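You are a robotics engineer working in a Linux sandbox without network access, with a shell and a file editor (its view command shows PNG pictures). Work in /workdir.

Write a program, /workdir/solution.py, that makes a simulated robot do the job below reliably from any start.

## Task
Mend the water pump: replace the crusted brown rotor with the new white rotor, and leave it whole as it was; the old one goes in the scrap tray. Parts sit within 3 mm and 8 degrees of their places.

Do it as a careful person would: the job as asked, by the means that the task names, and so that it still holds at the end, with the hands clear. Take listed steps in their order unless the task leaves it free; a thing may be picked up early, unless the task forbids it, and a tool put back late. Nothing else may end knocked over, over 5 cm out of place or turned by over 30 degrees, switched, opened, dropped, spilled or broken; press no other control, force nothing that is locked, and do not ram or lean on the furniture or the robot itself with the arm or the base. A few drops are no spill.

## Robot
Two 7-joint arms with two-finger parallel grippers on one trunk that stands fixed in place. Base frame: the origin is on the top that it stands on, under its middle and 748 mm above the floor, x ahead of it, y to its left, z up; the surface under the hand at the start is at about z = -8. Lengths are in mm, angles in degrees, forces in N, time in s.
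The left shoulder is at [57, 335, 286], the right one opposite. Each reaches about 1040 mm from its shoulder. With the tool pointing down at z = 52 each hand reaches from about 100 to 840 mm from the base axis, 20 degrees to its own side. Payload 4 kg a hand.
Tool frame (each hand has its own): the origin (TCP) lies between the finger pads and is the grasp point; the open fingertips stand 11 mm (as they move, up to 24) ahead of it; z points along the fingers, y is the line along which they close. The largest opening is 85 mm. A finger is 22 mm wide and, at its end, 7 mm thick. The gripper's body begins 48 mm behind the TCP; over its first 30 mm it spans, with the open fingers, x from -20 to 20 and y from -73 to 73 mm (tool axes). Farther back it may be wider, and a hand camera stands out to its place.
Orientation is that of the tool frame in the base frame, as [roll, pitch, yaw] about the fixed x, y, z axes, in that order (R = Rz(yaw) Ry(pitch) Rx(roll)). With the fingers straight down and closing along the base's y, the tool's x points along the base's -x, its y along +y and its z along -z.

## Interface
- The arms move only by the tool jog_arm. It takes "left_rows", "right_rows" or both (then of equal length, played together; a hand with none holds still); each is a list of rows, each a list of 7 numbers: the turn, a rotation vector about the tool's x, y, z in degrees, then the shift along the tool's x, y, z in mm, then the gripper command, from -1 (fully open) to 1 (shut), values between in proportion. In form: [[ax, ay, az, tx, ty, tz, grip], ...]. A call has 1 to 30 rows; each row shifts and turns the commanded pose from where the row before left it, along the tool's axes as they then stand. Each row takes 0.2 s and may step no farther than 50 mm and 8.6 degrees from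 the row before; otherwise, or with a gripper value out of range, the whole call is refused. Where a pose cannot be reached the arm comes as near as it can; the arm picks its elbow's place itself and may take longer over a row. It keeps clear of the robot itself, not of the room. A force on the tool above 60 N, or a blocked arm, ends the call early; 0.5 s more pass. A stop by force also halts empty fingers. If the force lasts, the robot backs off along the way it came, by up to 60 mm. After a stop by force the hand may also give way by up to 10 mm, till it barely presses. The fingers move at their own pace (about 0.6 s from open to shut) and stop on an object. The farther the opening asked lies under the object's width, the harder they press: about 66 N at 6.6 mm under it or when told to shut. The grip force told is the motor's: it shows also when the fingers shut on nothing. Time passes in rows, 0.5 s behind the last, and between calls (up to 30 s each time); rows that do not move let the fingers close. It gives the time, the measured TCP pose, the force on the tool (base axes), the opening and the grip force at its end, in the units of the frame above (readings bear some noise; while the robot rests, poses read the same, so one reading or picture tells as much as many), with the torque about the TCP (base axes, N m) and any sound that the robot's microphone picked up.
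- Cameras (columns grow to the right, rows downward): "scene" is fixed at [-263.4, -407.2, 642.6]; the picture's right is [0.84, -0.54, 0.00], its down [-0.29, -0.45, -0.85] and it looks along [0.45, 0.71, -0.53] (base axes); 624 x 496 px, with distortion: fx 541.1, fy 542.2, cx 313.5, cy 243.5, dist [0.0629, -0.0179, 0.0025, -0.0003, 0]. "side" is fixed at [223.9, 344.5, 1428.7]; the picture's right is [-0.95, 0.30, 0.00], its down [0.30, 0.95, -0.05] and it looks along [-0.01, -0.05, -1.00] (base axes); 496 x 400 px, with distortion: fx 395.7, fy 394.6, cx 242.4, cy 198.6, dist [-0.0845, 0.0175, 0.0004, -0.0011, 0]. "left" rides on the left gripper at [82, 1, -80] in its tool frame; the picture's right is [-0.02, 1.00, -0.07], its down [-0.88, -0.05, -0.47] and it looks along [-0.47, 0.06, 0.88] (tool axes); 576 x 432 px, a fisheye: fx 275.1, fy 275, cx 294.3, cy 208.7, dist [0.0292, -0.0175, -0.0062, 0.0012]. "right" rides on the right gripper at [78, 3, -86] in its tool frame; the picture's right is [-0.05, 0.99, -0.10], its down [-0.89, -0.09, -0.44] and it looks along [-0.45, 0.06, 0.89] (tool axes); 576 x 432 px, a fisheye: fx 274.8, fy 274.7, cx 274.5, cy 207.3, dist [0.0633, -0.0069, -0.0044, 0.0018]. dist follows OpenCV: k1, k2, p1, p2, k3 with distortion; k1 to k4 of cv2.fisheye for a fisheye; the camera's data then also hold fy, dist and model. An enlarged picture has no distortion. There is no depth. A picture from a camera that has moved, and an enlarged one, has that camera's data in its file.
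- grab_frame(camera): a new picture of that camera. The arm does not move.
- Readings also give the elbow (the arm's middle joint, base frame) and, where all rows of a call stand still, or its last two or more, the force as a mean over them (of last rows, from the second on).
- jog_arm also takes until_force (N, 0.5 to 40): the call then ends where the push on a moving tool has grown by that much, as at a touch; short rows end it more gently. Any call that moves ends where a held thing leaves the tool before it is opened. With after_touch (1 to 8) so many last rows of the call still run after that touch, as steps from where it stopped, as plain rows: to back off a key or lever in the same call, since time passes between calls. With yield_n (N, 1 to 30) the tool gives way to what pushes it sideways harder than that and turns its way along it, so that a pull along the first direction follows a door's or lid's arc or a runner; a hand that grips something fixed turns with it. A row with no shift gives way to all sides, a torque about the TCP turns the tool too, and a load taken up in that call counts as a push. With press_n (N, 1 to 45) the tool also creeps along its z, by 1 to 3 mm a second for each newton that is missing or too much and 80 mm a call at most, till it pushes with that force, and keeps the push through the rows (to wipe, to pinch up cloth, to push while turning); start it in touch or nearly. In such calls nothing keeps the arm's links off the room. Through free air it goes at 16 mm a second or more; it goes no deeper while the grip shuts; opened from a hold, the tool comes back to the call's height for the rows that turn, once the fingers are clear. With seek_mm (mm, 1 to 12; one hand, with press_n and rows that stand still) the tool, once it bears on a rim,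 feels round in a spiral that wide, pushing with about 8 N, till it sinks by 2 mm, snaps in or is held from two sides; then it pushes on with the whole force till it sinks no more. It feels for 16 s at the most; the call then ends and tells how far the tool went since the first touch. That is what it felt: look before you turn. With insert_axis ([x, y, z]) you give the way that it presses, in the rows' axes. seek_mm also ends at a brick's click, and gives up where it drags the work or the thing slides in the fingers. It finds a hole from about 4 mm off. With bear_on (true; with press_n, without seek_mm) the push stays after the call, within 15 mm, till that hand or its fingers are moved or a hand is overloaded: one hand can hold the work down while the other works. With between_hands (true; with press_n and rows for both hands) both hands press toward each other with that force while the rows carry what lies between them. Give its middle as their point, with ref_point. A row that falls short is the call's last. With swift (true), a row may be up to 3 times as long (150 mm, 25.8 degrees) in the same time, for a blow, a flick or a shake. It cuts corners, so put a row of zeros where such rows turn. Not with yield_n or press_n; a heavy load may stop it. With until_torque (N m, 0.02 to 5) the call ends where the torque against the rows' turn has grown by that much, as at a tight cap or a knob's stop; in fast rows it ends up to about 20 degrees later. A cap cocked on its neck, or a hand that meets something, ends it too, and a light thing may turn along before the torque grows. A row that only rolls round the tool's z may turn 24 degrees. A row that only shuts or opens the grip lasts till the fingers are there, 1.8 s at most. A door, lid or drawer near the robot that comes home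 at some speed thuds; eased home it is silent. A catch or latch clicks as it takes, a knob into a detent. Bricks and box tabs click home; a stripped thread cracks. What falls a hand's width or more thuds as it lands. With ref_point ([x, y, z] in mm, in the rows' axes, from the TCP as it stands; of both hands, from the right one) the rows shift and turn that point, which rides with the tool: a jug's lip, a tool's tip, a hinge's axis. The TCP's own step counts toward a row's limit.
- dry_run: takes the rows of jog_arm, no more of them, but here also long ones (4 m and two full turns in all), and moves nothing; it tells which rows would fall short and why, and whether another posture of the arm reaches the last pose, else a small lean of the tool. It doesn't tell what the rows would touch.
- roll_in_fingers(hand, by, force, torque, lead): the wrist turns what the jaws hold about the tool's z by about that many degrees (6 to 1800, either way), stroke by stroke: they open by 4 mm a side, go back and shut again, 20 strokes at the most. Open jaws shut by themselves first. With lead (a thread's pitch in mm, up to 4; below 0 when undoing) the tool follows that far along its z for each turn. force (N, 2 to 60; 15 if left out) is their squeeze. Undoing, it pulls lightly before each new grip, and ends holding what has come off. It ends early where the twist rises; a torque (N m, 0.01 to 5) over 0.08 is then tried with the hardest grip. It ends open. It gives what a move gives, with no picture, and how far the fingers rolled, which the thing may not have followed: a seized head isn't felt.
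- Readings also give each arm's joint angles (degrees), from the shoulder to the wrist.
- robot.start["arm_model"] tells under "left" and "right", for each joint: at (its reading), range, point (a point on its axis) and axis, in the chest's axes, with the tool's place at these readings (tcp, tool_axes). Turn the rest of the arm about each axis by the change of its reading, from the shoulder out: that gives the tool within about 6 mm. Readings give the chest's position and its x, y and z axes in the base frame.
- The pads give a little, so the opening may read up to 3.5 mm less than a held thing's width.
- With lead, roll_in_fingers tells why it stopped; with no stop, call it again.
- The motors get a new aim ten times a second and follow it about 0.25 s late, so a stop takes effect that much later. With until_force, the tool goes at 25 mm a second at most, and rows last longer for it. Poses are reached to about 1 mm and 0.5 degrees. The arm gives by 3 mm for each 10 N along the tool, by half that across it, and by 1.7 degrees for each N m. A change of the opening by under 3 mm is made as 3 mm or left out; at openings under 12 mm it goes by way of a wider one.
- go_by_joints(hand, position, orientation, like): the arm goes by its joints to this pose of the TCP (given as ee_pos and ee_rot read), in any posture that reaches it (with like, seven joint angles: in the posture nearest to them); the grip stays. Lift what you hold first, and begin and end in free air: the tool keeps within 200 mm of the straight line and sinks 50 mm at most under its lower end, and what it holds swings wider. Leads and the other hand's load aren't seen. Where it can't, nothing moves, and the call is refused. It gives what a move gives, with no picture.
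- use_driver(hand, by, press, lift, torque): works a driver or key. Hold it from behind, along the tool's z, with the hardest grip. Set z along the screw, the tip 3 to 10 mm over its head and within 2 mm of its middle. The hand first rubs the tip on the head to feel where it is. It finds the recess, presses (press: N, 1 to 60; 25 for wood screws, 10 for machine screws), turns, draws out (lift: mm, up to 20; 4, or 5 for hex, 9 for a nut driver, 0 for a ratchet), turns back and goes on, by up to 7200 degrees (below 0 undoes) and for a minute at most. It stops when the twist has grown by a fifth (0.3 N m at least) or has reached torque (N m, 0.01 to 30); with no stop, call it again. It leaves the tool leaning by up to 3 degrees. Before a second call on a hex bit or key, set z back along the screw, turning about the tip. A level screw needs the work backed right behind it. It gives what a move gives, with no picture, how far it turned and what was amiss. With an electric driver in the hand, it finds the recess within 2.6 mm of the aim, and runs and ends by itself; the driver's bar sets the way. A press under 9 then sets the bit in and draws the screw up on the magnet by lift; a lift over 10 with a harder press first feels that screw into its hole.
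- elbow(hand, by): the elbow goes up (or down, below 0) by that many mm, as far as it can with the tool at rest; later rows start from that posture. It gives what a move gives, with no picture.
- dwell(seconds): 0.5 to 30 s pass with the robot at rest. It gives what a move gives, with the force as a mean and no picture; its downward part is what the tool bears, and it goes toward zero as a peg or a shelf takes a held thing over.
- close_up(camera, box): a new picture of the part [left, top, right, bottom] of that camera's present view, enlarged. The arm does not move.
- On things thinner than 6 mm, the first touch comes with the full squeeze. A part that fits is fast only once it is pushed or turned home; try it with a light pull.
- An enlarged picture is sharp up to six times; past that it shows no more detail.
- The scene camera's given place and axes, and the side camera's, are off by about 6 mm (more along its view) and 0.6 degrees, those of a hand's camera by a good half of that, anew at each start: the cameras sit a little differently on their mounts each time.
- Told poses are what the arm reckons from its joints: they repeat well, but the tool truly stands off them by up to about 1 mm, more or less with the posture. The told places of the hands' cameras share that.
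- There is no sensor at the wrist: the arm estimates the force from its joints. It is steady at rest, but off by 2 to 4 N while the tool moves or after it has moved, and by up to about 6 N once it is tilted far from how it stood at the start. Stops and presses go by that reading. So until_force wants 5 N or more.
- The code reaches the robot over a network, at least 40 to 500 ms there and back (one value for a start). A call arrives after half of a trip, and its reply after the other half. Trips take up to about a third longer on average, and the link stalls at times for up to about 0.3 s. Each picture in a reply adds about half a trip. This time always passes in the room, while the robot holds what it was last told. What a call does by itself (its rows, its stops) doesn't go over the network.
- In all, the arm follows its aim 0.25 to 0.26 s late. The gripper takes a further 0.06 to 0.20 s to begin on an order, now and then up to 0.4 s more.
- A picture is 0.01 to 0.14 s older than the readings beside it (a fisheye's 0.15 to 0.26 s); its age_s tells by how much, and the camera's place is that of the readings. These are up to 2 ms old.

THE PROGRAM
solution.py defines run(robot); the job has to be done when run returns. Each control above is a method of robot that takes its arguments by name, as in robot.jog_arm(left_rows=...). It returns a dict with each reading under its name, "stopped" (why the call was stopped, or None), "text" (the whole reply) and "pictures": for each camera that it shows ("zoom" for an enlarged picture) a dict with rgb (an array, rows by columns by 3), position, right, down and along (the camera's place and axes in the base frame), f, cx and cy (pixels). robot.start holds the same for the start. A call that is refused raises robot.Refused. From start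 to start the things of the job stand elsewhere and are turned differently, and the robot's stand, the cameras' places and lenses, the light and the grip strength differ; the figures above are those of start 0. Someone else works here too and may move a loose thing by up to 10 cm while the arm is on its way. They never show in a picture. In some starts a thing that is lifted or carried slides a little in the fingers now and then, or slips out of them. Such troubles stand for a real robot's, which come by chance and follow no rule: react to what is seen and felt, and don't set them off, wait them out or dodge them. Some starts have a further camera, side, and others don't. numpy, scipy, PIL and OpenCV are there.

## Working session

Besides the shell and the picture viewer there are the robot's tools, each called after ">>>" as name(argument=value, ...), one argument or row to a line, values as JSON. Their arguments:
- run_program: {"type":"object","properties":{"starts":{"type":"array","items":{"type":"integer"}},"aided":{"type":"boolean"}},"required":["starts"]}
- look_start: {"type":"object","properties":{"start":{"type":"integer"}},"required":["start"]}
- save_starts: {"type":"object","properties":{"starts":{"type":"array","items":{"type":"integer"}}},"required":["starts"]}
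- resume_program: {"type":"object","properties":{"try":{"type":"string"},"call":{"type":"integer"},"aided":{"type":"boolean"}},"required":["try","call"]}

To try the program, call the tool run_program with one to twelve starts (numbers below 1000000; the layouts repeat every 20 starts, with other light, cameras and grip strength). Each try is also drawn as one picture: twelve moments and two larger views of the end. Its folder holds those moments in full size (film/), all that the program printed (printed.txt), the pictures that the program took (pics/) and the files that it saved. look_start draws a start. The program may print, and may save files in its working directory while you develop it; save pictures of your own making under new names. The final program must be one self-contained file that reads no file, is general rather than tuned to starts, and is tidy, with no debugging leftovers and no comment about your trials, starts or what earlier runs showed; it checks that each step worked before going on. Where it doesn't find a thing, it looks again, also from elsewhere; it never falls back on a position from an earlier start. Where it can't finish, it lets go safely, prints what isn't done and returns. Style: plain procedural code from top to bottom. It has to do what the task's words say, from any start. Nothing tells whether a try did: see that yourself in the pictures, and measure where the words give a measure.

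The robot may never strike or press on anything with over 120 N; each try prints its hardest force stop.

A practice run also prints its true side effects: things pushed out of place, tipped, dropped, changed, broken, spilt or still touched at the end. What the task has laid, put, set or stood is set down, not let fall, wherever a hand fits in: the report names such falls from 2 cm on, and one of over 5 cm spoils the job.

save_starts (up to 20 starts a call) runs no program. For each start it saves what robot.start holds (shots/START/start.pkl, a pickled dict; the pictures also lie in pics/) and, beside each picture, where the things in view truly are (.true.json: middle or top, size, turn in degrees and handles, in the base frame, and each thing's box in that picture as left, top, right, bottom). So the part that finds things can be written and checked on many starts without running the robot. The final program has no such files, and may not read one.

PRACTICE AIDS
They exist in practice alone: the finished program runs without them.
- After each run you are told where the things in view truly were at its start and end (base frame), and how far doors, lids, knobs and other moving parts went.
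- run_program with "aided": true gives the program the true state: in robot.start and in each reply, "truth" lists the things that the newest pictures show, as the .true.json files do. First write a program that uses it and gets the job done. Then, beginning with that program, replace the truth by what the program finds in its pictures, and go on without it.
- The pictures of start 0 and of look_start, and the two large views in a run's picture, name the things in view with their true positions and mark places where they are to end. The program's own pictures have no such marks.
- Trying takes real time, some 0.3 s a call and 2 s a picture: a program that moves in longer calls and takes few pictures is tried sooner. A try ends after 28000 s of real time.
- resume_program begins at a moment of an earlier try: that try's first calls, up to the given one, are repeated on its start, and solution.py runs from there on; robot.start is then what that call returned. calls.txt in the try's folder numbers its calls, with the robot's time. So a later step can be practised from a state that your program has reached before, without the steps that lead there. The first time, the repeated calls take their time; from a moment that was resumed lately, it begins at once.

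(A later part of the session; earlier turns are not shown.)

```bash
cd /workdir && cat src/g_map.py src/h_find.py
```

```text
# ---------------------------------------------------------------- mapping the table

def depth_in(mask):
    return cv2.distanceTransform(mask.astype(np.uint8), cv2.DIST_L2, 5).clip(0, 1000) * CELL


def grown(mask, radius):
    return depth_in(~mask) <= radius


def opened(mask, radius):
    return grown(depth_in(mask) > radius, radius)


def closed(mask, radius):
    return depth_in(grown(mask, radius)) > radius


def peaks(layer, least, spacing):
    """Places where a layer of the map is highest, the highest first."""
    layer = layer.astype(float)
    while layer.max() > least:
        place = MAP[np.unravel_index(np.argmax(layer), layer.shape)]
        layer[np.linalg.norm(MAP - place, axis=2) < spacing] = least
        yield place


def blobs(mask, least, most):
    """The places covered by each patch of the mask whose area lies in a range, the largest first."""
    _, labels, stats, _ = cv2.connectedComponentsWithStats(mask.astype(np.uint8), connectivity=4)
    areas = stats[:, cv2.CC_STAT_AREA] * CELL ** 2
    return [labels == i for i in np.argsort(-areas) if i and least <= areas[i] <= most]


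def patches(mask, least, most=np.inf):
    return sum(blobs(mask, least, most), np.zeros(mask.shape)) > 0


def top_view(job, picture, height=0):
    """The picture laid on the map at a height: colours as log ratios to the table's, and where it shows any."""
    points = np.dstack([MAP, np.full(MAP.shape[:2], job.table + height)])
    pixels = project(picture, points)
    shown = in_frame(picture, pixels, 2)
    if "tool" in picture:
        rays = (points - picture["position"]) @ picture["tool"][:3, :3]
        shown &= rays[..., 0] > -0.55 * rays[..., 2]
    colours = sample(np.log(picture["rgb"].astype(np.float32) + 8), pixels)
    near = np.linalg.norm(MAP[shown] - [200, 0], axis=1)
    return colours - np.median(colours[shown][near <= np.percentile(near, 45)], axis=0), shown


def hidden_by(job, picture, things, margin=0):
    """The part of the map that blocks hide from a camera."""
    mask = np.zeros(MAP.shape[:2], np.uint8)
    foot, height = np.array(picture["position"][:2]), picture["position"][2] - job.table
    a = np.radians(np.arange(5, 360, 10))
    circle = np.c_[np.cos(a), np.sin(a)]
    for x, y, yaw, length, width, rounding, top in things:
        rim = (np.sign(circle) * [length, width] + circle * (rounding + margin)) @ turned(z=yaw)[:2, :2].T + [x, y]
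        corners = np.vstack([rim, foot + (rim - foot) * height / max(height - top, 0.05 * height)])
        cv2.fillConvexPoly(mask, cv2.convexHull(np.rint((corners - MAP_CORNER) / CELL).astype(np.int32)[:, ::-1]), 1)
    return mask > 0


def bare_table(tint, shown, known=False):
    """Where a top view shows the plain table; small plain patches count only if they adjoin known table."""
    smooth = cv2.GaussianBlur(tint, (0, 0), 1.0)
    rough = cv2.morphologyEx(smooth, cv2.MORPH_GRADIENT, np.ones((3, 3))).max(2) > 0.11
    plain = opened(shown & ~rough & (np.ptp(smooth, axis=2) < 0.22) & (smooth.mean(2) > -0.9), 6)
    return plain & patches(plain | (known & (depth_in(shown) < 8)), 110 ** 2)


def chart(job, picture):
    """Enter in the map what a wide picture shows besides the known things."""
    tint, shown = top_view(job, picture)
    bare = bare_table(tint, shown, job.seen & (job.beyond < 0))
    hidden = hidden_by(job, picture, blocks(job), 8)
    job.seen |= bare & ~hidden
    shown = depth_in(shown) > 8
    job.charted |= shown
    job.clutter = np.where(shown, ~bare, job.clutter) & ~hidden
    bulky = patches(closed(opened(job.clutter, 10), 30), 90 ** 2)
    table = job.charted & ~grown(bulky, 20)
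    table = next(iter(blobs(table, 0, np.inf)), table)
    job.beyond = depth_in(~table) - depth_in(table)
    depth = depth_in(job.clutter)
    job.relief = np.where(job.beyond > 0, np.minimum(1.4 * job.beyond, TALLEST), np.where(depth > 5, depth.clip(0, 18), -200))
    return shown & ~bare & ~hidden_by(job, picture, blocks(job), 2)


def green_places(job, pictures):
    """Where the strainer on the pump may be, the likeliest first."""
    votes = np.zeros(MAP.shape[:2], np.float32)
    for picture in pictures:
        tint, shown = top_view(job, picture, PARTS["strainer"]["seat"] + 28)
        green = shown & (tint[..., 1] - tint[..., ::2].max(2) > 0.2)
        for patch in blobs(closed(green, 6), 28 ** 2, 110 ** 2):
            votes += np.exp(-(np.linalg.norm(MAP - MAP[patch].mean(0), axis=2) / 25) ** 2)
    return list(peaks(np.tanh(votes) * np.exp(-MAP[..., 0].clip(250) / 250), 0.1, 50))


def tray_in(job, picture):
    """The red tray's middle, yaw, half length and half width, or None."""
    tint, shown = top_view(job, picture, 27)
    red = shown & (tint[..., 0] - tint[..., 1] > 0.55) & (tint[..., 1] - tint[..., 2] < 0.5 * (tint[..., 0] - tint[..., 1]))
    for patch in blobs(closed(red, 6), 80 ** 2, 135 ** 2):
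        (x, y), size, yaw = cv2.minAreaRect(MAP[patch].astype(np.float32))
        if 75 < min(size) and max(size) < 160:
            return x, y, yaw, size[0] / 2, size[1] / 2
    return None


def pump_yaw(job, picture, place):
    """The way that the pump's spout points, from the outline of its board and the dark spout."""
    covered = ~bare_table(*top_view(job, picture))
    light = top_view(job, picture, 58)[0].max(2)

    def score(yaw):
        board = hidden_by(job, picture, [(*place, yaw, *PUMP_BLOCKS[0][3:])], 5)
        spout = place + np.outer(np.arange(40, 60), turned(z=yaw)[:2, 0])
        return covered[board].mean() - 0.02 * on_map(light, spout).mean()

    return max(range(-180, 180, 3), key=score)


# ---------------------------------------------------------------- finding things

def view_poses(job, hand, place, height, yaw):
    """Tool poses from which the hand's camera sees a place, the handiest first."""
    def cost(choice):
        offset, turn = choice
        out = np.linalg.norm(place[:2] + offset - job.shoulder[hand][:2])
        return np.linalg.norm(offset) + 0.9 * abs(turn) + 2.5 * max(0, 270 - out)

    offsets = [np.zeros(2)] + [out * turned(z=way)[:2, 0] for out in (60, 130, 220) for way in range(0, 360, 45)]
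    for offset, turn in sorted(itertools.product(offsets, range(-180, 180, 30)), key=cost):
        pose = pointing_down(place + [*offset, height], yaw + turn)
        camera = hand_camera(job, hand, pose)
        ray = (place - camera["position"]) @ pose[:3, :3]
        if (ray[0] + 0.52 * ray[2] > 0.33 * (height - 100) and in_frame(camera, project(camera, place), 60)
                and in_reach(job, hand, [pose], 25) and from_arm(job, hand, pose, np.zeros(2)) > 70 and pose[0, 3] > -60
                and beyond_table(job, pose) < 45 and clearance(job, [pose], hand_balls(85)) > 12):
            yield pose


def look_at(job, hand, place, height, yaw=None):
    """Take a hand to where its camera sees a place; tells whether it could."""
    if yaw is None:
        yaw = arm_bearing(job, hand, place)
    poses = view_poses(job, hand, np.array(place, float), height, yaw)
    return any(travel(job, hand, pose) for pose in itertools.islice(poses, 5))


def within_arms(job):
    """The part of the map that the hands can work on."""
    reach = np.min([np.linalg.norm(MAP - shoulder[:2], axis=2) for shoulder in job.shoulder.values()], axis=0)
    return (reach < 700) & (MAP[..., 0] > -100)


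def roam(job, near, others=()):
    """Take a camera over some places, then over what it hasn't shown yet, the nearest first.
    Yields the hand that looks and its wide picture."""
    unseen = np.exp(-np.linalg.norm(MAP - near, axis=2) / 200) * within_arms(job)
    unseen *= np.all([beside(block, MAP) > 20 for block in blocks(job)], axis=0)
    places = itertools.chain([near], others)
    for _ in range(24):
        unseen *= (job.beyond < 0) | ~job.charted
        place = next(places, next(peaks(cv2.GaussianBlur(unseen, (0, 0), 25), -1, 1)))
        unseen[np.linalg.norm(MAP - place, axis=2) < 90] *= 0.2
        hands = [hand for hand in (job.main, other(job.main)) if hand not in job.held]
        hands.sort(key=lambda hand: np.linalg.norm(job.shoulder[hand][:2] - place) > 720)
        hand = next((hand for hand in hands if look_at(job, hand, [*place, job.table], 310)), None)
        if hand:
            picture = wide_picture(job, hand)
            shown = (depth_in(top_view(job, picture)[1]) > 35) & ~hidden_by(job, picture, blocks(job), 20)
            unseen[shown & (np.linalg.norm(MAP - picture["position"][:2], axis=2) < 280)] *= 0.05
            yield hand, picture


def spun(name, pose):
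    """The pose at the turns about the part's axis that look different."""
    spins = (0, 10, -10, 20, -20, 30) if "vanes" in PARTS[name] else (0,)
    return [pose @ make_pose(0, turned(z=spin)) for spin in spins]


def sight(job, hand, name, pose, span, rise=0, tips=()):
    """Fit a part near a pose to a new picture; it may be off in height by rise, and perhaps tipped about
    the fingers' closing line by one of the tips. Gives (match, pose)."""
    part = visible(job, name)
    picture = close_picture(job, hand, middle_of(part, pose), np.hypot(part["radius"], part["height"] / 2) + span + 3)
    starts = [shifted(start, z=z) for start in spun(name, pose) for z in range(-rise, rise + 1, 3)]
    fit = best_fit(part, starts, picture, span, (rise, 0))
    log_fit(job, "sight", name, picture, fit, pose) #DBG
    if tips and fit[0] < 0.9:
        x, y, z = tool_pose(job, hand)[:3, :3].T
        starts = [nudged(part, fit[1] if fit[0] > FOUND else pose, np.r_[0, 0, 0, tip * y]) for tip in tips]
        tipped = best_fit(part, starts, picture, span, (5, 5), np.array([x, z]))
        log_fit(job, "tipped", name, picture, tipped, pose) #DBG
        if tipped[0] > fit[0] + 0.06 and max(apart(tipped[1], fit[1])) > 1.3:
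            return tipped
    return fit


def visible(job, name):
    """The part without the edges that the pump hides while the part is in it."""
    part = PARTS[name]
    if name in job.fitted and "vanes" in part:
        return dict(part, tubes=part["tubes"][1:], rims=part["rims"][2:])
    return part


def calibrate(job, hand, name, pose):
    """Find how the hand's camera sits on its bracket, from several views of a part at a known height."""
    part, views = PARTS[name], []
    place, way = middle_of(part, pose), arm_bearing(job, hand, pose[:, 3])
    turn = np.copysign(100, wrap(yaw_and_swing(job.aim[hand])[0] - way))
    for height, aside, yaw in ((90, 0, way + turn), (170, 70, way), (90, 0, way - turn), (90, 0, way)):
        if look_at(job, hand, place + aside * turned(z=way + 180)[:, 0], height, yaw):
            score, seen = sight(job, hand, name, pose, 18, 15)
            if score > FOUND:
                views.append((hand_camera(job, hand, tool_pose(job, hand)), middle_of(part, seen)))
    if len(views) < 2:
        raise Mishap(f"the {name} isn't where it seemed to be")

    def misses(x):
        errors = [x[:6] / [4, 4, 8, 0.4, 0.4, 0.4]]
        for camera, seen in views:
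            true = remounted(camera, x[:6])
            errors.append(((place + [*x[6:], 0] - true["position"]) @ camera_axes(true)
                           - (seen - camera["position"]) @ camera_axes(camera)) / 0.4)
        return np.concatenate(errors)

    x = least_squares(misses, np.zeros(8), loss="soft_l1").x
    log("calibrated", hand, x, misses(x)[6:] * 0.4) #DBG
    job.mount[hand] = x[:6]
    return shifted(pose, *x[6:])


def touch_top(job, hand, pose):
    """The height of the strainer's top, by a light touch with shut fingers."""
    top = pointing_down(apply(pose, [0, 0, PARTS["strainer"]["height"] + fingertip(12)]), yaw_and_swing(job.aim[hand])[0])
    set_opening(job, hand, 12)
    touched = travel(job, hand, shifted(top, z=26)) and move(job, hand, shifted(top, z=-20), 1.6, until_force=6)
    height = tool_pose(job, hand)[2, 3] - fingertip(12)
    move(job, hand, shifted(job.aim[hand], z=40))
    set_opening(job, hand, 85)
    if not touched:
        raise Mishap("the pump isn't where it seemed to be")
    return height


def hand_for(job, place):
    return min(HANDS, key=lambda hand: abs(np.linalg.norm(job.shoulder[hand][:2] - place[:2]) - 500))


def spot_pump(job):
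    """The rough pose of the green strainer on the pump."""
    fixed = [picture for camera, picture in job.robot.start["pictures"].items() if camera not in HANDS]
    guesses = green_places(job, fixed + list(job.lens.values()))[:2] or [np.array([230.0, 0.0])]
    job.main, job.pump = hand_for(job, guesses[0]), None
    for hand, picture in roam(job, guesses[0], guesses[1:]):
        job.tray = tray_in(job, picture) or job.tray
        for place in green_places(job, [picture])[:3]:
            score, pose = sight(job, hand, "strainer", make_pose([*place, job.table + STRAINER["seat"]]), 24, 24)
            if score > FOUND:
                job.pump = make_pose(pose[:3, 3], turned(z=pump_yaw(job, picture, pose[:2, 3])))
                chart(job, picture)
                return pose
        chart(job, picture)
    raise Missing("the pump is nowhere to be seen")


def find_pump(job):
    """Find the pump's exact place, and with it the table's height."""
    pose, seat = spot_pump(job), STRAINER["seat"]
    job.main = hand_for(job, pose[:, 3])
    for height in (260, 130):
        if not look_at(job, job.main, pose[:3, 3], height):
            raise Mishap("the pump is out of reach")
        score, pose = sight(job, job.main, "strainer", pose, 18, 15)
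        if score < FOUND:
            raise Mishap("the pump isn't where it seemed to be")
    job.table = touch_top(job, job.main, pose) - seat - STRAINER["height"]
    place = calibrate(job, job.main, "strainer", make_pose([*pose[:2, 3], job.table + seat]))[:2, 3]
    look_at(job, job.main, [*place, job.table], 310)
    picture = wide_picture(job, job.main)
    job.pump = make_pose([*place, job.table], turned(z=pump_yaw(job, picture, place)))
    chart(job, picture)
    log("pump", job.pump, "table", job.table) #DBG


def find_tray(job):
    near = job.pump[:2, 3] if job.tray is None else np.array(job.tray[:2])
    for _, picture in roam(job, near):
        tray = tray_in(job, picture)
        job.tray = tray or job.tray
        chart(job, picture)
        if tray:
            log("tray", tray) #DBG
            return
    raise Missing("the scrap tray is nowhere to be seen")


def resting(name, place, turn):
    """The pose of a part that rests, so turned, with its middle over a place."""
    part = PARTS[name]
    low = min(z * turn[2, 2] - radius * np.hypot(*turn[:2, 2]) for radius, z in [(0, 0), *part["rims"]])
    return make_pose(place - np.r_[turn[:2, 2] * part["height"] / 2, low], turn)


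def looks_like(name, pose, picture):
    """Whether the picture shows a part's colours where the pose puts it."""
    part, a = PARTS[name], np.arange(24) * np.pi / 12
    points = [np.c_[0.7 * radius * np.cos(a), 0.7 * radius * np.sin(a), np.full(24, z)]
              for _, radius, low, high in part["tubes"][3 * ("halves" in part):] for z in np.arange(low + 1, high, 2)]
    pixels, scale = project(picture, apply(pose, points)), pixels_per_mm(picture, pose[:3, 3])
    fine, coarse = (sample(cv2.GaussianBlur(np.log(picture["rgb"].astype(np.float32) + 25), (0, 0), blur * scale), pixels)
                    for blur in (0.6, 1.2))
    look = np.r_[np.median(-np.diff(fine), axis=(0, 1)), np.median(abs((fine - coarse) @ [1, 0, -1]))]
    log("scores look", look * [100, 100, 1000]) #DBG
    return bool(np.all((LOOKS[name][0] <= look) & (look <= LOOKS[name][1])))


def plausible(job, name, fit, picture):
    """The fit of a strayed part, with no match if its colours are wrong or another part is known to be there."""
    score, pose = fit
    if name not in job.last_seen or score < 0.4:
        return fit
    taken = any(np.linalg.norm(middle_of(PARTS[part], place) - middle_of(PARTS[name], pose)) < 12
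                for part, place in job.loose.items())
    return score * (not taken and looks_like(name, pose, picture)), pose


def identify(job, picture, name, place):
    """Fit a part, standing or lying near a place, to a picture. Gives (match, pose)."""
    part = PARTS[name]
    fits = [best_fit(part, spun(name, resting(name, place, np.eye(3))), picture, 21, (1, 0))]
    for tilt in part["rests"] if fits[0][0] < SURE else ():
        poses = [resting(name, place, turned(z=way) @ turned(y=tilt)) for way in range(0, 360, 5 if tilt < 180 else 360)]
        play = (1, 3 * (tilt < 180))
        fits.append(best_fit(part, spun(name, best_fit(part, poses, picture, 21, play)[1]), picture, 2, play))
    log("scores", [fit[0] * 100 for fit in fits]) #DBG
    fits = [plausible(job, name, fit, picture) for fit in fits]
    log_fit(job, "identify", name, picture, max(fits, key=first), make_pose(place)) #DBG
    return max(fits, key=first)


def nooks(job, picture):
    """Places in the tray and close round the pump, which a picture shows but the map doesn't."""
    x, y, yaw, length, width = job.tray
    corners = np.array([[a, b, 1] for a in (-1, 1) for b in (-1, 1)])
    quarter = [(55, 22, BOARD), (19, 44, BOARD), (82, 21, 0), (21, 62, 0), (62, 60, 0)]
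    places = np.vstack([apply(make_pose([x, y, job.table], turned(z=yaw)), corners * [0.4 * length, 0.4 * width, TRAY_FLOOR]),
                        *(apply(job.pump, corners * place) for place in quarter)])
    hidden = hidden_by(job, picture, [(*job.pump[:2, 3], bearing(job.pump[:, 0]), *PUMP_BLOCKS[1][3:])])
    tops = {80, *(PARTS[name]["seat"] + PARTS[name]["height"] for name in job.fitted[:1])}
    return [*places[on_map(top_view(job, picture)[1] & ~hidden, places)], *(apply(job.pump, [0, 0, z]) for z in tops)]


def footing(job, picture, name, spot):
    """The place on the table under a part that covers a spot of the map."""
    eye = np.array(picture["position"])
    return np.r_[spot + (eye[:2] - spot) * PARTS[name]["radius"] / (eye[2] - job.table), job.table]


def likely_places(job, picture, name, tried):
    """Where in a wide picture a loose part may be, the likeliest first."""
    def rated(odds, place):
        return (odds + 0.02 * np.linalg.norm(place[:2] - near)
                + 8 * sum(np.linalg.norm((place - old) * [1, 1, 1.8]) < 25 for old in tried), place)

    near = job.last_seen.get(name, job.pump[:2, 3])
    depth = depth_in(chart(job, picture)) * within_arms(job)
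    alone = patches(job.clutter | ~job.charted, 18 ** 2, 100 ** 2)
    doubt = abs(depth - PARTS[name]["radius"] - 3) + 0.2 * job.beyond.clip(0) - 6 * job.seen - 8 * alone
    choices = [rated(on_map(doubt, spot), footing(job, picture, name, spot)) for spot in peaks(depth, 9, 45)]
    choices = [choice for choice in sorted(choices, key=first)[:5] if choice[0] < 8 + len(tried)]
    if name in job.last_seen:
        choices += [choice for choice in (rated(5, place) for place in nooks(job, picture)) if choice[0] < 9 + len(tried) / 8]
    log_map(job, picture, [np.r_[p[:2], o] for o, p in sorted(choices, key=first)[:8]]) #DBG
    return [place for _, place in sorted(choices, key=first)]


def glimpses(job, name, near):
    """Places where the fixed cameras show a loose part."""
    for camera in sorted(set(job.robot.start["pictures"]) - set(HANDS)):
        wide = call(job, "grab_frame", camera=camera)["pictures"][camera]
        things = ~bare_table(*top_view(job, wide)) & ~hidden_by(job, wide, blocks(job), 10)
        depth = depth_in(patches(opened(things, 7), 18 ** 2, 110 ** 2)) * within_arms(job) * ((job.beyond < 30) | ~job.charted)
        spots = sorted(peaks(depth, 9, 45), key=lambda spot: np.linalg.norm(spot - near))
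        for place in (footing(job, wide, name, spot) for spot in spots[:8]):
            if in_frame(wide, project(wide, place), 6):
                score, pose = identify(job, with_edges(zoom(job, camera, wide, place + [0, 0, 20], 55)), name, place)
                if score > FOUND - 0.05:
                    job.last_seen[name] = pose[:2, 3]
                    yield pose[:2, 3]


def inspect(job, hand, name, pose):
    """Fit a part anew from close by, allowing that it leans on something. Gives its pose, or None."""
    part = visible(job, name)
    middle = middle_of(part, pose)
    picture = look_at(job, hand, middle, 110) and close_picture(job, hand, middle, 50)
    score, found = best_fit(part, spun(name, pose), picture, 10, (1, 0))
    log_fit(job, "inspect", name, picture or None, (score, found), pose) #DBG
    if score < SURE:
        tips = [pose[:3, :2] @ tip for tip in itertools.product(range(-32, 33, 8), repeat=2) if np.hypot(*tip) < 33]
        starts = [nudged(part, pose, np.r_[0, 0, z, tip]) for tip in tips for z in (-8, 0, 8)]
        leaning = best_fit(part, spun(name, best_fit(part, starts, picture, 14, (6, 6))[1]), picture, 2, (6, 6))
        log_fit(job, "leaning", name, picture or None, leaning, pose) #DBG
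        score, found = max((score, found), (leaning[0] - 0.06, leaning[1]), key=first)
    return found if plausible(job, name, (score, found), picture)[0] > FOUND + 0.03 else None


def on_pump(job, name):
    """Whether a part that was lost over the pump has dropped into its seat, or is stuck on the way there."""
    seat = shifted(job.pump, z=PARTS[name]["seat"])
    job.fitted.insert(0, name)
    try:
        pose = inspect(job, job.main, name, shifted(seat, z=8))
    finally:
        job.fitted.remove(name)
    if pose is not None and pose[2, 3] < seat[2, 3] + 4 and tilt_of(pose) < 6:
        job.fitted.insert(0, name)
    elif pose is not None:
        job.loose[name] = pose
    return pose is not None


def recognise(job, hand, names, place):
    """The best (match, pose, name) of some parts in a new picture of a place."""
    picture = close_picture(job, hand, place + [0, 0, 20], 55)
    depths = (0,) if job.mount[hand].any() else (-7, 0, 7)
    return max(((*identify(job, remounted(picture, [0, 0, depth, 0, 0, 0]), name, place), name)
                for name in names for depth in depths if picture), key=first, default=(0, None, None))


def search(job, names, near, views):
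    """Search the table for any of some parts; gives the name of the one that is found."""
    tried = list(job.empty)
    for hand, wide in roam(job, near, views):
        fits = []
        for place in likely_places(job, wide, names[0], tried):
            if not fits or fits[-1][0] < SURE - 0.08:
                tried.append(place)
                fits.append(recognise(job, hand, names, place))
        for score, pose, name in sorted(fits, key=first, reverse=True)[:3]:
            if score < SURE:
                worth_it = score > FOUND - 0.08 + 0.003 * np.clip(on_map(job.beyond, pose[:, 3]), 0, 60)
                pose = inspect(job, hand, name, pose) if worth_it else None
            if pose is not None:
                job.loose[name], job.last_seen[name] = pose, pose[:2, 3]
                chart(job, wide)
                return name
    raise Missing(f"the {names[0]} is nowhere to be seen")


def find_part(job, name):
    """Find a part that isn't accounted for. The cover and the ring may turn out to have parted."""
    pump = job.pump[:2, 3]
    near, pieces = job.last_seen.get(name, pump), ["cover", "filter ring"] * ("halves" in PARTS[name])
    from_pump = np.linalg.norm(near - pump) if name in job.last_seen else np.inf
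    if from_pump < 40 and on_pump(job, name):
        return
    over_pump = [pump - CAMERA_OUT * turned(z=arm_bearing(job, job.main, pump))[:2, 0]] * int(from_pump < 200)
    found = search(job, [name, *pieces], near, itertools.chain(over_pump, glimpses(job, name, near)))
    if found != name:
        job.to_fit[-2:-1] = pieces
        job.last_seen.update({piece: near for piece in pieces if piece != found})
        raise Mishap("the ring has come off the cover")


def find_strays(job):
    for name in ["old rotor", *job.to_fit]:
        if name not in [*job.fitted, *job.loose, *map(first, job.held.values())]:
            find_part(job, name)
```

```bash
cd /workdir && cat src/i_task.py src/y_begin.py
```

```text
# ---------------------------------------------------------------- taking and putting parts

def whereabouts(job, name):
    return shifted(job.pump, z=PARTS[name]["seat"]) if name in job.fitted else job.loose[name]


def endwise(load):
    """Whether the fingers close along the axis of a part that has this pose in the tool frame."""
    return abs(load[1, 2]) > 0.7


def width_of(name, load):
    """The part's width between the pads."""
    part = PARTS[name]
    if endwise(load):
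        return part["height"]
    by_stem = "stem" in part and apply(np.linalg.inv(load), [0, 0, 20])[2] < part["stem"] + 6
    return 2 * part["tubes"][0][1] if by_stem else part["width"]


def awkwardness(job, hand, name, tool, load):
    """A cost for gripping or leaving a part at a tool pose: little room for the hand or the arm, a long turn of
    the wrist, a lean. After setbacks, chance adds to it, so that other poses get their turn."""
    balls = np.vstack([hand_balls(width_of(name, load) + spare) for spare in (0, SPARE)])
    skip = ("pump", *job.fitted) if name in job.fitted else (name,)
    if over_table(job, tool, balls) < 2.5 or not in_reach(job, hand, [tool, shifted(tool, z=HOVER + 15)], 4):
        return np.inf
    room = clearance(job, [shifted(tool, z=z) for z in np.linspace(0, HOVER, 4)], balls, skip)
    trunk, other_arm = (from_arm(job, hand, tool, place) for place in (np.zeros(2), job.shoulder[other(hand)]))
    if room < 0.5 or trunk < 25:
        return np.inf
    turn, lean = abs(arm_posture(job, hand, [tool])[2][0]), 180 - tilt_of(tool)
    sideways = abs(tool[:3, 2] @ turned(z=arm_bearing(job, hand, tool[:, 3]))[:, 1])
    forearm = np.linspace(apply(tool, [0, 0, -HAND_LENGTH]), elbow_at(job, hand, tool), 8)
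    overhang = np.minimum(on_map(job.beyond, forearm) + 60, TALLEST + 45 - forearm[:, 2]).max()
    crowding = (12 * max(0, 12 - room) + 2 * max(0, 130 - trunk) + max(0, 220 - other_arm)
                + max(0, beyond_table(job, tool) + lean) / 2 + 4 * max(0, overhang))
    return crowding + turn / 2 + lean + 40 * sideways + job.chance.uniform(0, 25) * max(0, job.setbacks - 1)


def handiest(choices, costs):
    return [choices[i] for i in np.argsort(costs)[:10] if costs[i] < np.inf]


def approaches(job, hand, name, pose, manner):
    """Ways to close on a part: the grip's height on it, the bite, the tool's axes and their lean from the best."""
    part, tilt, heading = PARTS[name], tilt_of(pose), bearing(pose[:, 2])
    if manner != "anyhow" and (manner == "straight") != (tilt < 6):
        return
    best = (tilt if tilt < 110 else tilt - 90) / 2 * (manner == "righting")
    if 6 < tilt < 174:
        ways = [(heading, -1), (heading + 180, 1)]
    elif "vanes" in part:
        ways = [(bearing(pose[:, 0]) + turn, 1) for turn in range(0, 360, 60 if manner == "straight" else 15)]
    else:
        ways = itertools.product(arm_bearing(job, hand, job.pump[:, 3]) + np.arange(0, 360, 20), (1, -1) if best else (1,))
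    for (yaw, side), lean in itertools.product(ways, (0,) if manner == "straight" else (0, 6, -6, 12, -12, 24, -24)):
        axes = pointing_down(0, yaw, side * (best + lean))[:3, :3]
        yield part["hold" if manner == "straight" else "waist"], part["bite"], axes, lean
        if manner == "anyhow" and "stem" in part and tilt > 55:
            yield part["stem"], part["bite"], axes, lean
    if manner == "anyhow" and 55 < tilt < 125:
        for side, lean in itertools.product((1, -1), range(-48, 49, 12)):
            axes = turned(z=heading + 90 * side) @ turned(x=180 + side * (tilt - 90)) @ turned(y=lean)
            yield part["height"] / 2, 2.5, axes, lean


def grips(job, hand, name, pose, manner):
    """Tool poses in which the hand can grip a part, the handiest first. The manner is "straight" from above,
    "righting" (leaning so that the part can be turned up by a quarter) or "anyhow"."""
    tools, costs = [], []
    for height, bite, axes, lean in approaches(job, hand, name, pose, manner):
        tool = make_pose(apply(pose, [0, 0, height]), axes)
        width = width_of(name, shifted(np.linalg.inv(tool) @ pose, z=20))
        tool = tool @ make_pose([0, 0, bite - fingertip(width)])
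        standing = shifted(np.linalg.inv(pose) @ tool, z=job.table)
        if manner != "righting" or tilt_of(pose) > 110 or over_table(job, standing, hand_balls(width)) > 3:
            tools.append(tool)
            costs.append(awkwardness(job, hand, name, tool, np.linalg.inv(tool) @ pose) + 3 * abs(lean))
    return handiest(tools, costs)


def look_again(job, hand, name, pose, span):
    """A part's exact pose, close to where it was."""
    score, found = sight(job, hand, name, pose, span, tips=(0, 5, -5) * (name in job.loose))
    if score < FOUND:
        job.loose.pop(name, None)
        job.empty.append(np.r_[middle_of(PARTS[name], pose)[:2], job.table])
        raise Mishap(f"the {name} isn't where it was")
    if name in job.loose:
        job.loose[name] = found
    return found


def grasp(job, hand, name, manner):
    """Close a hand on a part; tells whether the hand could get at it."""
    part, pose = PARTS[name], whereabouts(job, name)
    if not job.mount[hand].any() and grips(job, hand, name, pose, manner):
        pose = calibrate(job, hand, name, job.loose.pop(name))
        job.loose[name] = pose
    for _ in range(3):
        tool = next((tool for tool in grips(job, hand, name, pose, manner)
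                     if travel(job, hand, shifted(tool, z=HOVER), [tool])), None)
        if tool is None:
            return False
        grip, width = np.linalg.inv(pose) @ tool, width_of(name, np.linalg.inv(tool) @ pose)
        set_opening(job, hand, width + SPARE)
        before, pose = pose, look_again(job, hand, name, pose, 12)
        if np.all(np.array(apart(before, pose)) < [4, 10]):
            break
    settle(job, hand, shifted(pose @ grip, z=HOVER), 1)
    if move(job, hand, pose @ grip, 5, until_force=9):
        raise Mishap(f"the fingers met something on their way to the {name}")
    jog(job, hand, [job.aim[hand]])
    score, seen = sight(job, hand, name, pose, 4, tips=(0, 5, -5) * (name in job.loose))
    if score > FOUND:
        pose = seen
    elif not job.setbacks:
        raise Mishap(f"the {name} doesn't show between the fingers")
    settle(job, hand, pose @ grip)
    set_opening(job, hand, width - 12)
    if abs(gap(job, hand) - width) > 4.5:
        set_opening(job, hand, width + SPARE)
        raise Mishap(f"the fingers missed the {name}")
    if name in job.fitted:
        job.pump[:2, 3] = (job.pump[:2, 3] + pose[:2, 3]) / 2
        job.fitted.remove(name)
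    job.loose.pop(name, None)
    job.held[hand] = name, np.linalg.inv(tool_pose(job, hand)) @ pose
    move(job, hand, shifted(job.aim[hand], z=16), 2.5)
    move(job, hand, shifted(job.aim[hand], z=part["guide"]), 8)
    return True


def check_load(job, hand):
    """See how the held part sits in the fingers now."""
    name, load = job.held[hand]
    if gap(job, hand) < width_of(name, load) - 9:
        lose(job, hand)
    score, pose = sight(job, hand, name, tool_pose(job, hand) @ load, 10, tips=range(-28, 29, 4))
    if score > FOUND:
        job.held[hand] = name, np.linalg.inv(tool_pose(job, hand)) @ pose


def held_straight(job, hand):
    """Whether the held part is upright in the fingers, with their tips high enough to put it into the pump."""
    name, load = job.held[hand]
    part = PARTS[name]
    corners = apply(np.linalg.inv(load), [[x, 0, fingertip(part["width"])] for x in (-11, 11)])
    return tilt_of(load) > 165 and corners[:, 2].min() > part["hold"] - part["bite"] - 2.5


def placing(job, hand, place, yaw, tip=0):
    """The tool pose, at a yaw, that rests the held part on a place, upright or tipped over."""
    name, load = job.held[hand]
    turn = turned(z=yaw) @ turned(y=tip) @ turned(z=-bearing(load[0 if endwise(load) else 1]) - 90)
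    return resting(name, place, turn) @ np.linalg.inv(load)


def let_go(job, hand):
    name, load = job.held.pop(hand)
    job.last_seen[name] = (tool_pose(job, hand) @ load)[:2, 3]
    set_opening(job, hand, width_of(name, load) + SPARE)
    move(job, hand, shifted(job.aim[hand], z=HOVER), 15)


def put_down(job, hand, places, lying=False):
    """Leave the held part on one of some places, the first preferred; tells whether the hand could get to any."""
    name, load = job.held[hand]
    tips = PARTS[name]["rests"][0] * np.array([1, -1]) if lying else (0, 11, -11)
    choices, costs = [], []
    for (rank, place), yaw, tip in itertools.product(enumerate(places), range(0, 360, 20), tips):
        tool = placing(job, hand, place, yaw, tip)
        cost = awkwardness(job, hand, name, tool, load) + 6 * rank + 8 * abs(tip)
        if cost < np.inf and (not lying or grips(job, hand, name, tool @ load, "righting")):
            choices.append((tool, place, yaw, tip))
            costs.append(cost)
    for tool, place, yaw, tip in handiest(choices, costs):
        if travel(job, hand, shifted(tool, z=LOW + 5), [tool]):
            break
    else:
        return False
    check_load(job, hand)
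    tool = placing(job, hand, place, yaw, tip)
    move(job, hand, shifted(tool, z=LOW))
    touched = move(job, hand, shifted(tool, z=7), 5, until_force=9) or feel_down(job, hand, shifted(tool, z=-9))
    if not touched or (tool_pose(job, hand)[2, 3] > tool[2, 3] + 4 + 8 * max(0, job.setbacks - 1)):
        job.shunned.append(place[:2])
        raise Mishap(f"the {name} found no footing")
    job.loose[name] = placing(job, hand, place, yaw, tip * lying) @ job.held[hand][1]
    let_go(job, hand)
    return True


def free_spots(job, hands):
    """Places with plenty of bare table round them that the hands can reach, the best first."""
    room = depth_in(job.seen & ~job.clutter & (job.beyond < 0))
    for block in blocks(job):
        room = np.minimum(room, beside(block, MAP) - 0.1 * min(block[6], 400))
    worth = room.clip(0, 75) - 0.1 * np.linalg.norm(MAP - job.pump[:2, 3], axis=2)
    worth -= 0.2 * (abs(MAP[..., 0] - 210) - 90).clip(0)
    for place in job.shunned:
        worth -= 0.5 * (110 - np.linalg.norm(MAP - place, axis=2)).clip(0)
    for hand in hands:
        worth -= 0.5 * (abs(np.linalg.norm(MAP - job.shoulder[hand][:2], axis=2) - 470) - 120).clip(0)
    spots = itertools.islice(peaks(np.where(room > 36, worth, -999), -999, 45), 14)
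    return [np.r_[spot, job.table] for spot in spots]


def park(job, hand, hands):
    """Stand the held part on a free spot where the hands can take it."""
    if not any(put_down(job, hand, free_spots(job, hands), lying) for lying in (False, True)):
        raise Mishap(f"there is no room for the {job.held[hand][0]}")


def fetch(job, hand, name):
    """Get a part upright into a hand, gripped straight from above; till that can be done, either hand moves it."""
    for _ in range(7):
        if hand in job.held and held_straight(job, hand):
            return
        for holder in list(job.held):
            park(job, holder, {hand, holder})
        pose, helpers = whereabouts(job, name), (hand,) if name in job.fitted else (hand, other(hand))
        if not any(grasp(job, helper, name, manner) for manner in MANNERS for helper in helpers):
            # The map errs on the safe side, and the fingers feel their way: dare to come closer.
            job.relief[np.linalg.norm(MAP - pose[:2, 3], axis=2) < 150] -= 15
        elif hand not in job.held and tilt_of(pose) < 6:
            job.shunned.append(pose[:2, 3])
    raise Mishap(f"no hand can get at the {name}")


# ---------------------------------------------------------------- the steps of the job

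def open_pump(job):
    """Pull off what lies over the old rotor, from the top down, and stand it on the table."""
    for hand in list(job.held):
        park(job, hand, [hand])
    for name in job.fitted[:-1]:
        if not grasp(job, job.main, name, "straight"):
            raise Mishap(f"the {name} is out of reach")
        park(job, job.main, [job.main])


def in_tray(job, name):
    return name in job.loose and beside((*job.tray, 0, 0), middle_of(PARTS[name], job.loose[name])) < -10


def scrap(job, name):
    """Stand a part in the middle of the tray, till it is seen there."""
    for _ in range(4):
        for hand in list(job.held):
            park(job, hand, [hand])
        find_tray(job)
        if in_tray(job, name):
            return
        place = np.array([*job.tray[:2], job.table + TRAY_FLOOR])
        tool = pointing_down(place + [0, 0, 57], arm_bearing(job, job.main, place))
        hand = job.main if in_reach(job, job.main, [tool], 10) else other(job.main)
        if name in job.fitted:
            fetch(job, job.main, name)
        fetch(job, hand, name)
        if not put_down(job, hand, [place]):
            raise Mishap("the scrap tray is out of reach")
        look_again(job, hand, name, job.loose[name], 6)
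    raise Mishap(f"the {name} doesn't stay in the scrap tray")


def insert(job, name):
    """Lower a part into its seat in the pump, turned as it was, and let it go."""
    hand, part = job.main, PARTS[name]
    fetch(job, hand, name)
    seat, way = shifted(job.pump, z=part["seat"]), arm_bearing(job, hand, job.pump[:, 3])
    turn = wrap(yaw_and_swing(seat @ np.linalg.inv(job.held[hand][1]))[0] - way)
    for yaw in (way + ((turn + 30) % 60 - 30 if "vanes" in part else turn), way):
        tool = placing(job, hand, seat[:3, 3], yaw)
        if travel(job, hand, shifted(tool, z=part["guide"] + 16), [tool]):
            break
    else:
        raise Mishap("the pump is out of reach")
    check_load(job, hand)
    if not held_straight(job, hand):
        raise Mishap(f"the {name} has slid in the fingers")
    tool = placing(job, hand, seat[:3, 3], yaw)
    settle(job, hand, shifted(tool, z=part["guide"] + 4))
    feel_down(job, hand, shifted(tool, z=-3), 8)
    log("high", tool_pose(job, hand)[:3, 3] - tool[:3, 3]) #DBG
    if tool_pose(job, hand)[2, 3] > tool[2, 3] + 3:
        jog(job, hand, [job.aim[hand]] * 10, press_n=9, seek_mm=4)
        miss = tool_pose(job, hand)[:3, 3] - tool[:3, 3]
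        log("sought", miss) #DBG
        if miss[2] > 3:
            raise Mishap(f"the {name} doesn't go in")
        job.pump[:2, 3] += miss[:2] / 2
        move(job, hand, shifted(job.aim[hand], z=3))
    let_go(job, hand)
    job.fitted.insert(0, name)


def push_home(job, name):
    """Press on a part in the pump with shut fingers, and feel that its top is as low as it should be."""
    hand, part = job.main, PARTS[name]
    top = apply(job.pump, [0, 0, part["seat"] + part["height"]])
    tool = pointing_down(top + [0, 0, fingertip(0)], yaw_and_swing(job.aim[hand])[0])
    set_opening(job, hand, 0)
    if not travel(job, hand, shifted(tool, z=10), [tool]):
        raise Mishap("the pump is out of reach")
    if not feel_down(job, hand, shifted(tool, z=-9)):
        job.fitted.remove(name)
        raise Mishap(f"the {name} isn't in the pump")
    log("top", tool_pose(job, hand)[:3, 3] - tool[:3, 3]) #DBG
    if tool_pose(job, hand)[2, 3] < tool[2, 3] + 3.5:
        jog(job, hand, [job.aim[hand]] * 10, press_n=44)
    proud = tool_pose(job, hand)[2, 3] - tool[2, 3]
    log("pressed", tool_pose(job, hand)[:3, 3] - tool[:3, 3]) #DBG
    move(job, hand, shifted(tool, z=HOVER), 8)
    if proud > (1.5 if job.heard[-1:] == ["snap"] or "snaps" not in part else 0.4):
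        raise Mishap(f"the {name} doesn't go home")


def close_pump(job):
    """Put the next part into the pump."""
    name = job.to_fit[0]
    job.heard.clear()
    insert(job, name)
    push_home(job, name)
    job.to_fit.remove(name)


def lift_hands(job):
    for hand in HANDS:
        job.aim[hand] = tool_pose(job, hand)
        if job.aim[hand][2, 3] < CRUISE - 20:
            move(job, hand, shifted(job.aim[hand], z=min(HOVER, CRUISE - job.aim[hand][2, 3])), 8)


def attempt(job, step, *arguments):
    """Do a step; if it goes wrong, find what has strayed and do it again from there."""
    for setbacks in range(TRIES):
        job.setbacks = setbacks
        try:
            log("STEP", step.__name__, *arguments) #DBG
            if setbacks:
                lift_hands(job)
            if step not in (find_pump, find_tray):
                find_strays(job)
            step(job, *arguments)
            return
        except Mishap as mishap:
            log_mishap() #DBG
            if setbacks == TRIES - 1 or isinstance(mishap, Missing):
                raise


def withdraw(job):
    """Set down whatever is still held, and take the hands clear."""
    for hand in list(job.held):
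        with suppress(Mishap):
            lift_hands(job)
            park(job, hand, [hand])
    for hand in list(job.held):
        with suppress(Mishap):
            feel_down(job, hand, shifted(job.aim[hand], z=job.table - job.aim[hand][2, 3]))
            let_go(job, hand)
    with suppress(Mishap):
        lift_hands(job)


def begin(robot):
    """All that the program keeps in mind while it works."""
    nowhere = np.zeros(MAP.shape[:2], bool)
    job = SimpleNamespace(
        robot=robot, readings=dict(robot.start), heard=[], bumps=[], shunned=[], empty=[], drawn_in=set(),
        setbacks=0, chance=np.random.default_rng(0),
        aim={}, opening={}, lens={}, mount={}, shoulder={}, roll_sign={},
        table=-8.0, pump=None, tray=None, charted=nowhere.copy(), seen=nowhere.copy(), clutter=nowhere.copy(),
        beyond=np.ones(nowhere.shape),
        held={}, loose={}, last_seen={}, fitted=["strainer", "cover with the ring", "old rotor"],
        to_fit=["new rotor", "cover with the ring", "strainer"])
    chest = make_pose(robot.start["chest position"], np.array(robot.start["chest axes"]).T)
    for hand in HANDS:
        arm = robot.start["arm_model"][hand]
        job.aim[hand], job.opening[hand], job.mount[hand] = tool_pose(job, hand), 85, np.zeros(6)
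        job.shoulder[hand] = apply(chest, [*arm["point"][0][:2], arm["point"][1][2]])
        job.roll_sign[hand] = -np.sign(np.dot(arm["axis"][6], arm["tool_axes"][2]))
    job.main = min(HANDS, key=lambda hand: abs(job.aim[hand][1, 3]))
    for hand in (other(job.main), job.main):
        job.lens[hand] = wide_picture(job, hand)
    for picture in robot.start["pictures"].values():
        job.tray = job.tray or tray_in(job, picture)
    for picture in job.lens.values():
        chart(job, picture)
    return job


def run(robot):
    job = begin(robot)
    try:
        draw_in(job, job.main)
        attempt(job, find_pump)
        attempt(job, find_tray)
        attempt(job, open_pump)
        attempt(job, scrap, "old rotor")
        while job.to_fit:
            attempt(job, close_pump)
        attempt(job, scrap, "old rotor")
        print("The pump is mended and the old rotor is in the scrap tray.")
    except Mishap as why:
        undone = ["the old rotor isn't in the scrap tray"] * (not in_tray(job, "old rotor"))
        undone += [f"the {name} isn't fitted" for name in job.to_fit]
        print(f"Stopped, as {why}. Not done: {'; '.join(undone) or 'the last check'}.")
    withdraw(job)
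    log_end(job) #DBG
```

View /workdir/start0/pics/000_scene.png

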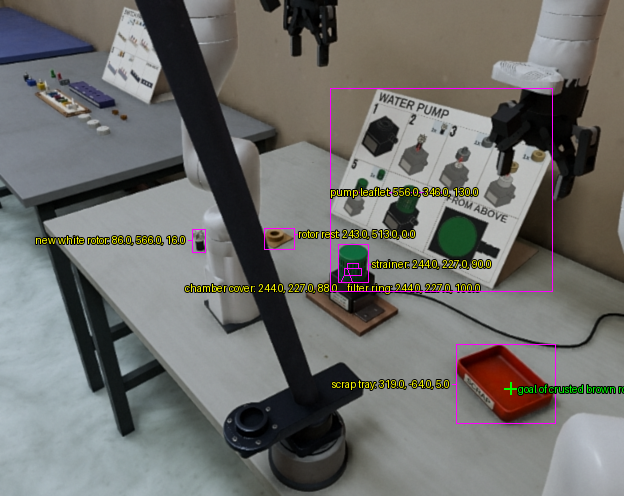

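```bash
cd /workdir && ls runs | tail -14 && ls runs/028_start194 | head -30 && grep -n "blocked" runs/028_start194/log.txt | cut -c1-260 | head -12; grep -l "upper arm" runs/*/log.txt
```

```text
027_start183
027_start191
028_start162
028_start163
028_start169
028_start175
028_start176
028_start177
028_start179
028_start180
028_start183
028_start186
028_start194
028_start198
calls.txt
f001.pkl
f002.pkl
f003.pkl
f004.pkl
f005.pkl
f006.pkl
f007.pkl
f008.pkl
f009.pkl
f010.pkl
f011.pkl
f012.pkl
f013.pkl
f014.pkl
f015.pkl
f016.pkl
f017.pkl
f018.pkl
f019.pkl
f020.pkl
f021.pkl
f022.pkl
f023.pkl
f024.pkl
f025.pkl
f026.pkl
f027.pkl
f028.pkl
f029.pkl
184:198   . jog l t312 7 <1.0 100.2 236.5 y-103 t179.5> F [-0.4 1.1 -1.3] g43.1 q3=-4 q7=-1 e3 stopped in row 3 (left hand): the arm was blocked (upper arm on something outside); the commanded pose is now the measured one
186:199 MISHAP stopped in row 3 (left hand): the arm was blocked (upper arm on something outside); the commanded pose is now the measured one
188:201   . jog l t314 8 <8.2 106.9 245.1 y-103 t179.3> F [-0.8 0.8 -1.6] g43.1 q3=-4 q7=1 e2 stopped in row 3 (left hand): the arm was blocked (upper arm on something outside); the commanded pose is now the measured one
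190:202 MISHAP stopped in row 3 (left hand): the arm was blocked (upper arm on something outside); the commanded pose is now the measured one
193:204   . jog l t318 4 <-11.8 108.0 229.8 y-103 t179.6> F [0.0 0.0 -0.2] g43.1 q3=-7 q7=-4 e1 stopped in row 2 (left hand): the arm was blocked (upper arm on something outside); the commanded pose is now the measured one
195:205 MISHAP stopped in row 2 (left hand): the arm was blocked (upper arm on something outside); the commanded pose is now the measured one
208:214   . jog l t332 10 <96.7 69.7 296.9 y-178 t179.8> F [0.5 1.2 -0.7] g43.1 q3=8 q7=95 e11 stopped in row 5 (left hand): the arm was blocked (upper arm on something outside); the commanded pose is now the measured one
210:215 MISHAP stopped in row 5 (left hand): the arm was blocked (upper arm on something outside); the commanded pose is now the measured one
212:217   . jog l t334 11 <103.0 77.2 328.8 y-176 t179.0> F [0.5 1.1 -1.3] g43.1 q3=7 q7=94 e11 stopped in row 5 (left hand): the arm was blocked (upper arm on something outside); the commanded pose is now the measured one
214:218 MISHAP stopped in row 5 (left hand): the arm was blocked (upper arm on something outside); the commanded pose is now the measured one
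216:220   . jog l t337 11 <102.5 77.0 355.9 y-176 t178.7> F [0.1 0.7 -0.5] g43.1 q3=6 q7=95 e11 stopped in row 4 (left hand): the arm was blocked (upper arm on something outside); the commanded pose is now the measured one
218:221 MISHAP stopped in row 4 (left hand): the arm was blocked (upper arm on something outside); the commanded pose is now the measured one
runs/015_start14/log.txt
runs/018_start74/log.txt
runs/022_start134/log.txt
runs/022_start154/log.txt
runs/025_start74/log.txt
runs/027_start174/log.txt
runs/028_start194/log.txt
```

>>> look_start(
  start=194,
)

```text
time: 0.0
left_ee_pos: [455.6, -62.5, 401.0]
left_ee_rot: [-180.0, 0.0, -180.0]
left_ft_force: [0.0, 0.0, 0.0]
left_torque: [0.0, 0.0, 0.0]
left_finger_gap: 85.1
left_finger_force: 0.0
left_joint angles: [44.9, 37.5, 0.7, 35.7, -0.5, 106.8, 135.6]
left_elbow: [245.0, 152.9, 620.2]
right_ee_pos: [461.6, -565.8, 297.6]
right_ee_rot: [-179.9, -0.1, -179.9]
right_ft_force: [0.0, 0.0, 0.0]
right_torque: [0.0, 0.0, 0.0]
right_finger_gap: 85.1
right_finger_force: 0.1
right_joint angles: [-10.0, 23.5, 31.2, 81.1, -12.0, 78.7, -138.4]
right_elbow: [227.1, -366.1, 670.1]
chest position: [0.0, 0.0, 285.8]
chest axes: [[1.0, 0.0, 0.0], [0.0, 1.0, 0.0], [0.0, 0.0, 1.0]]
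pictures: runs/029_start194/pics/000_scene.png, runs/029_start194/pics/000_right.png, runs/029_start194/pics/000_left.png, runs/029_start194/pics/000_side.png
```

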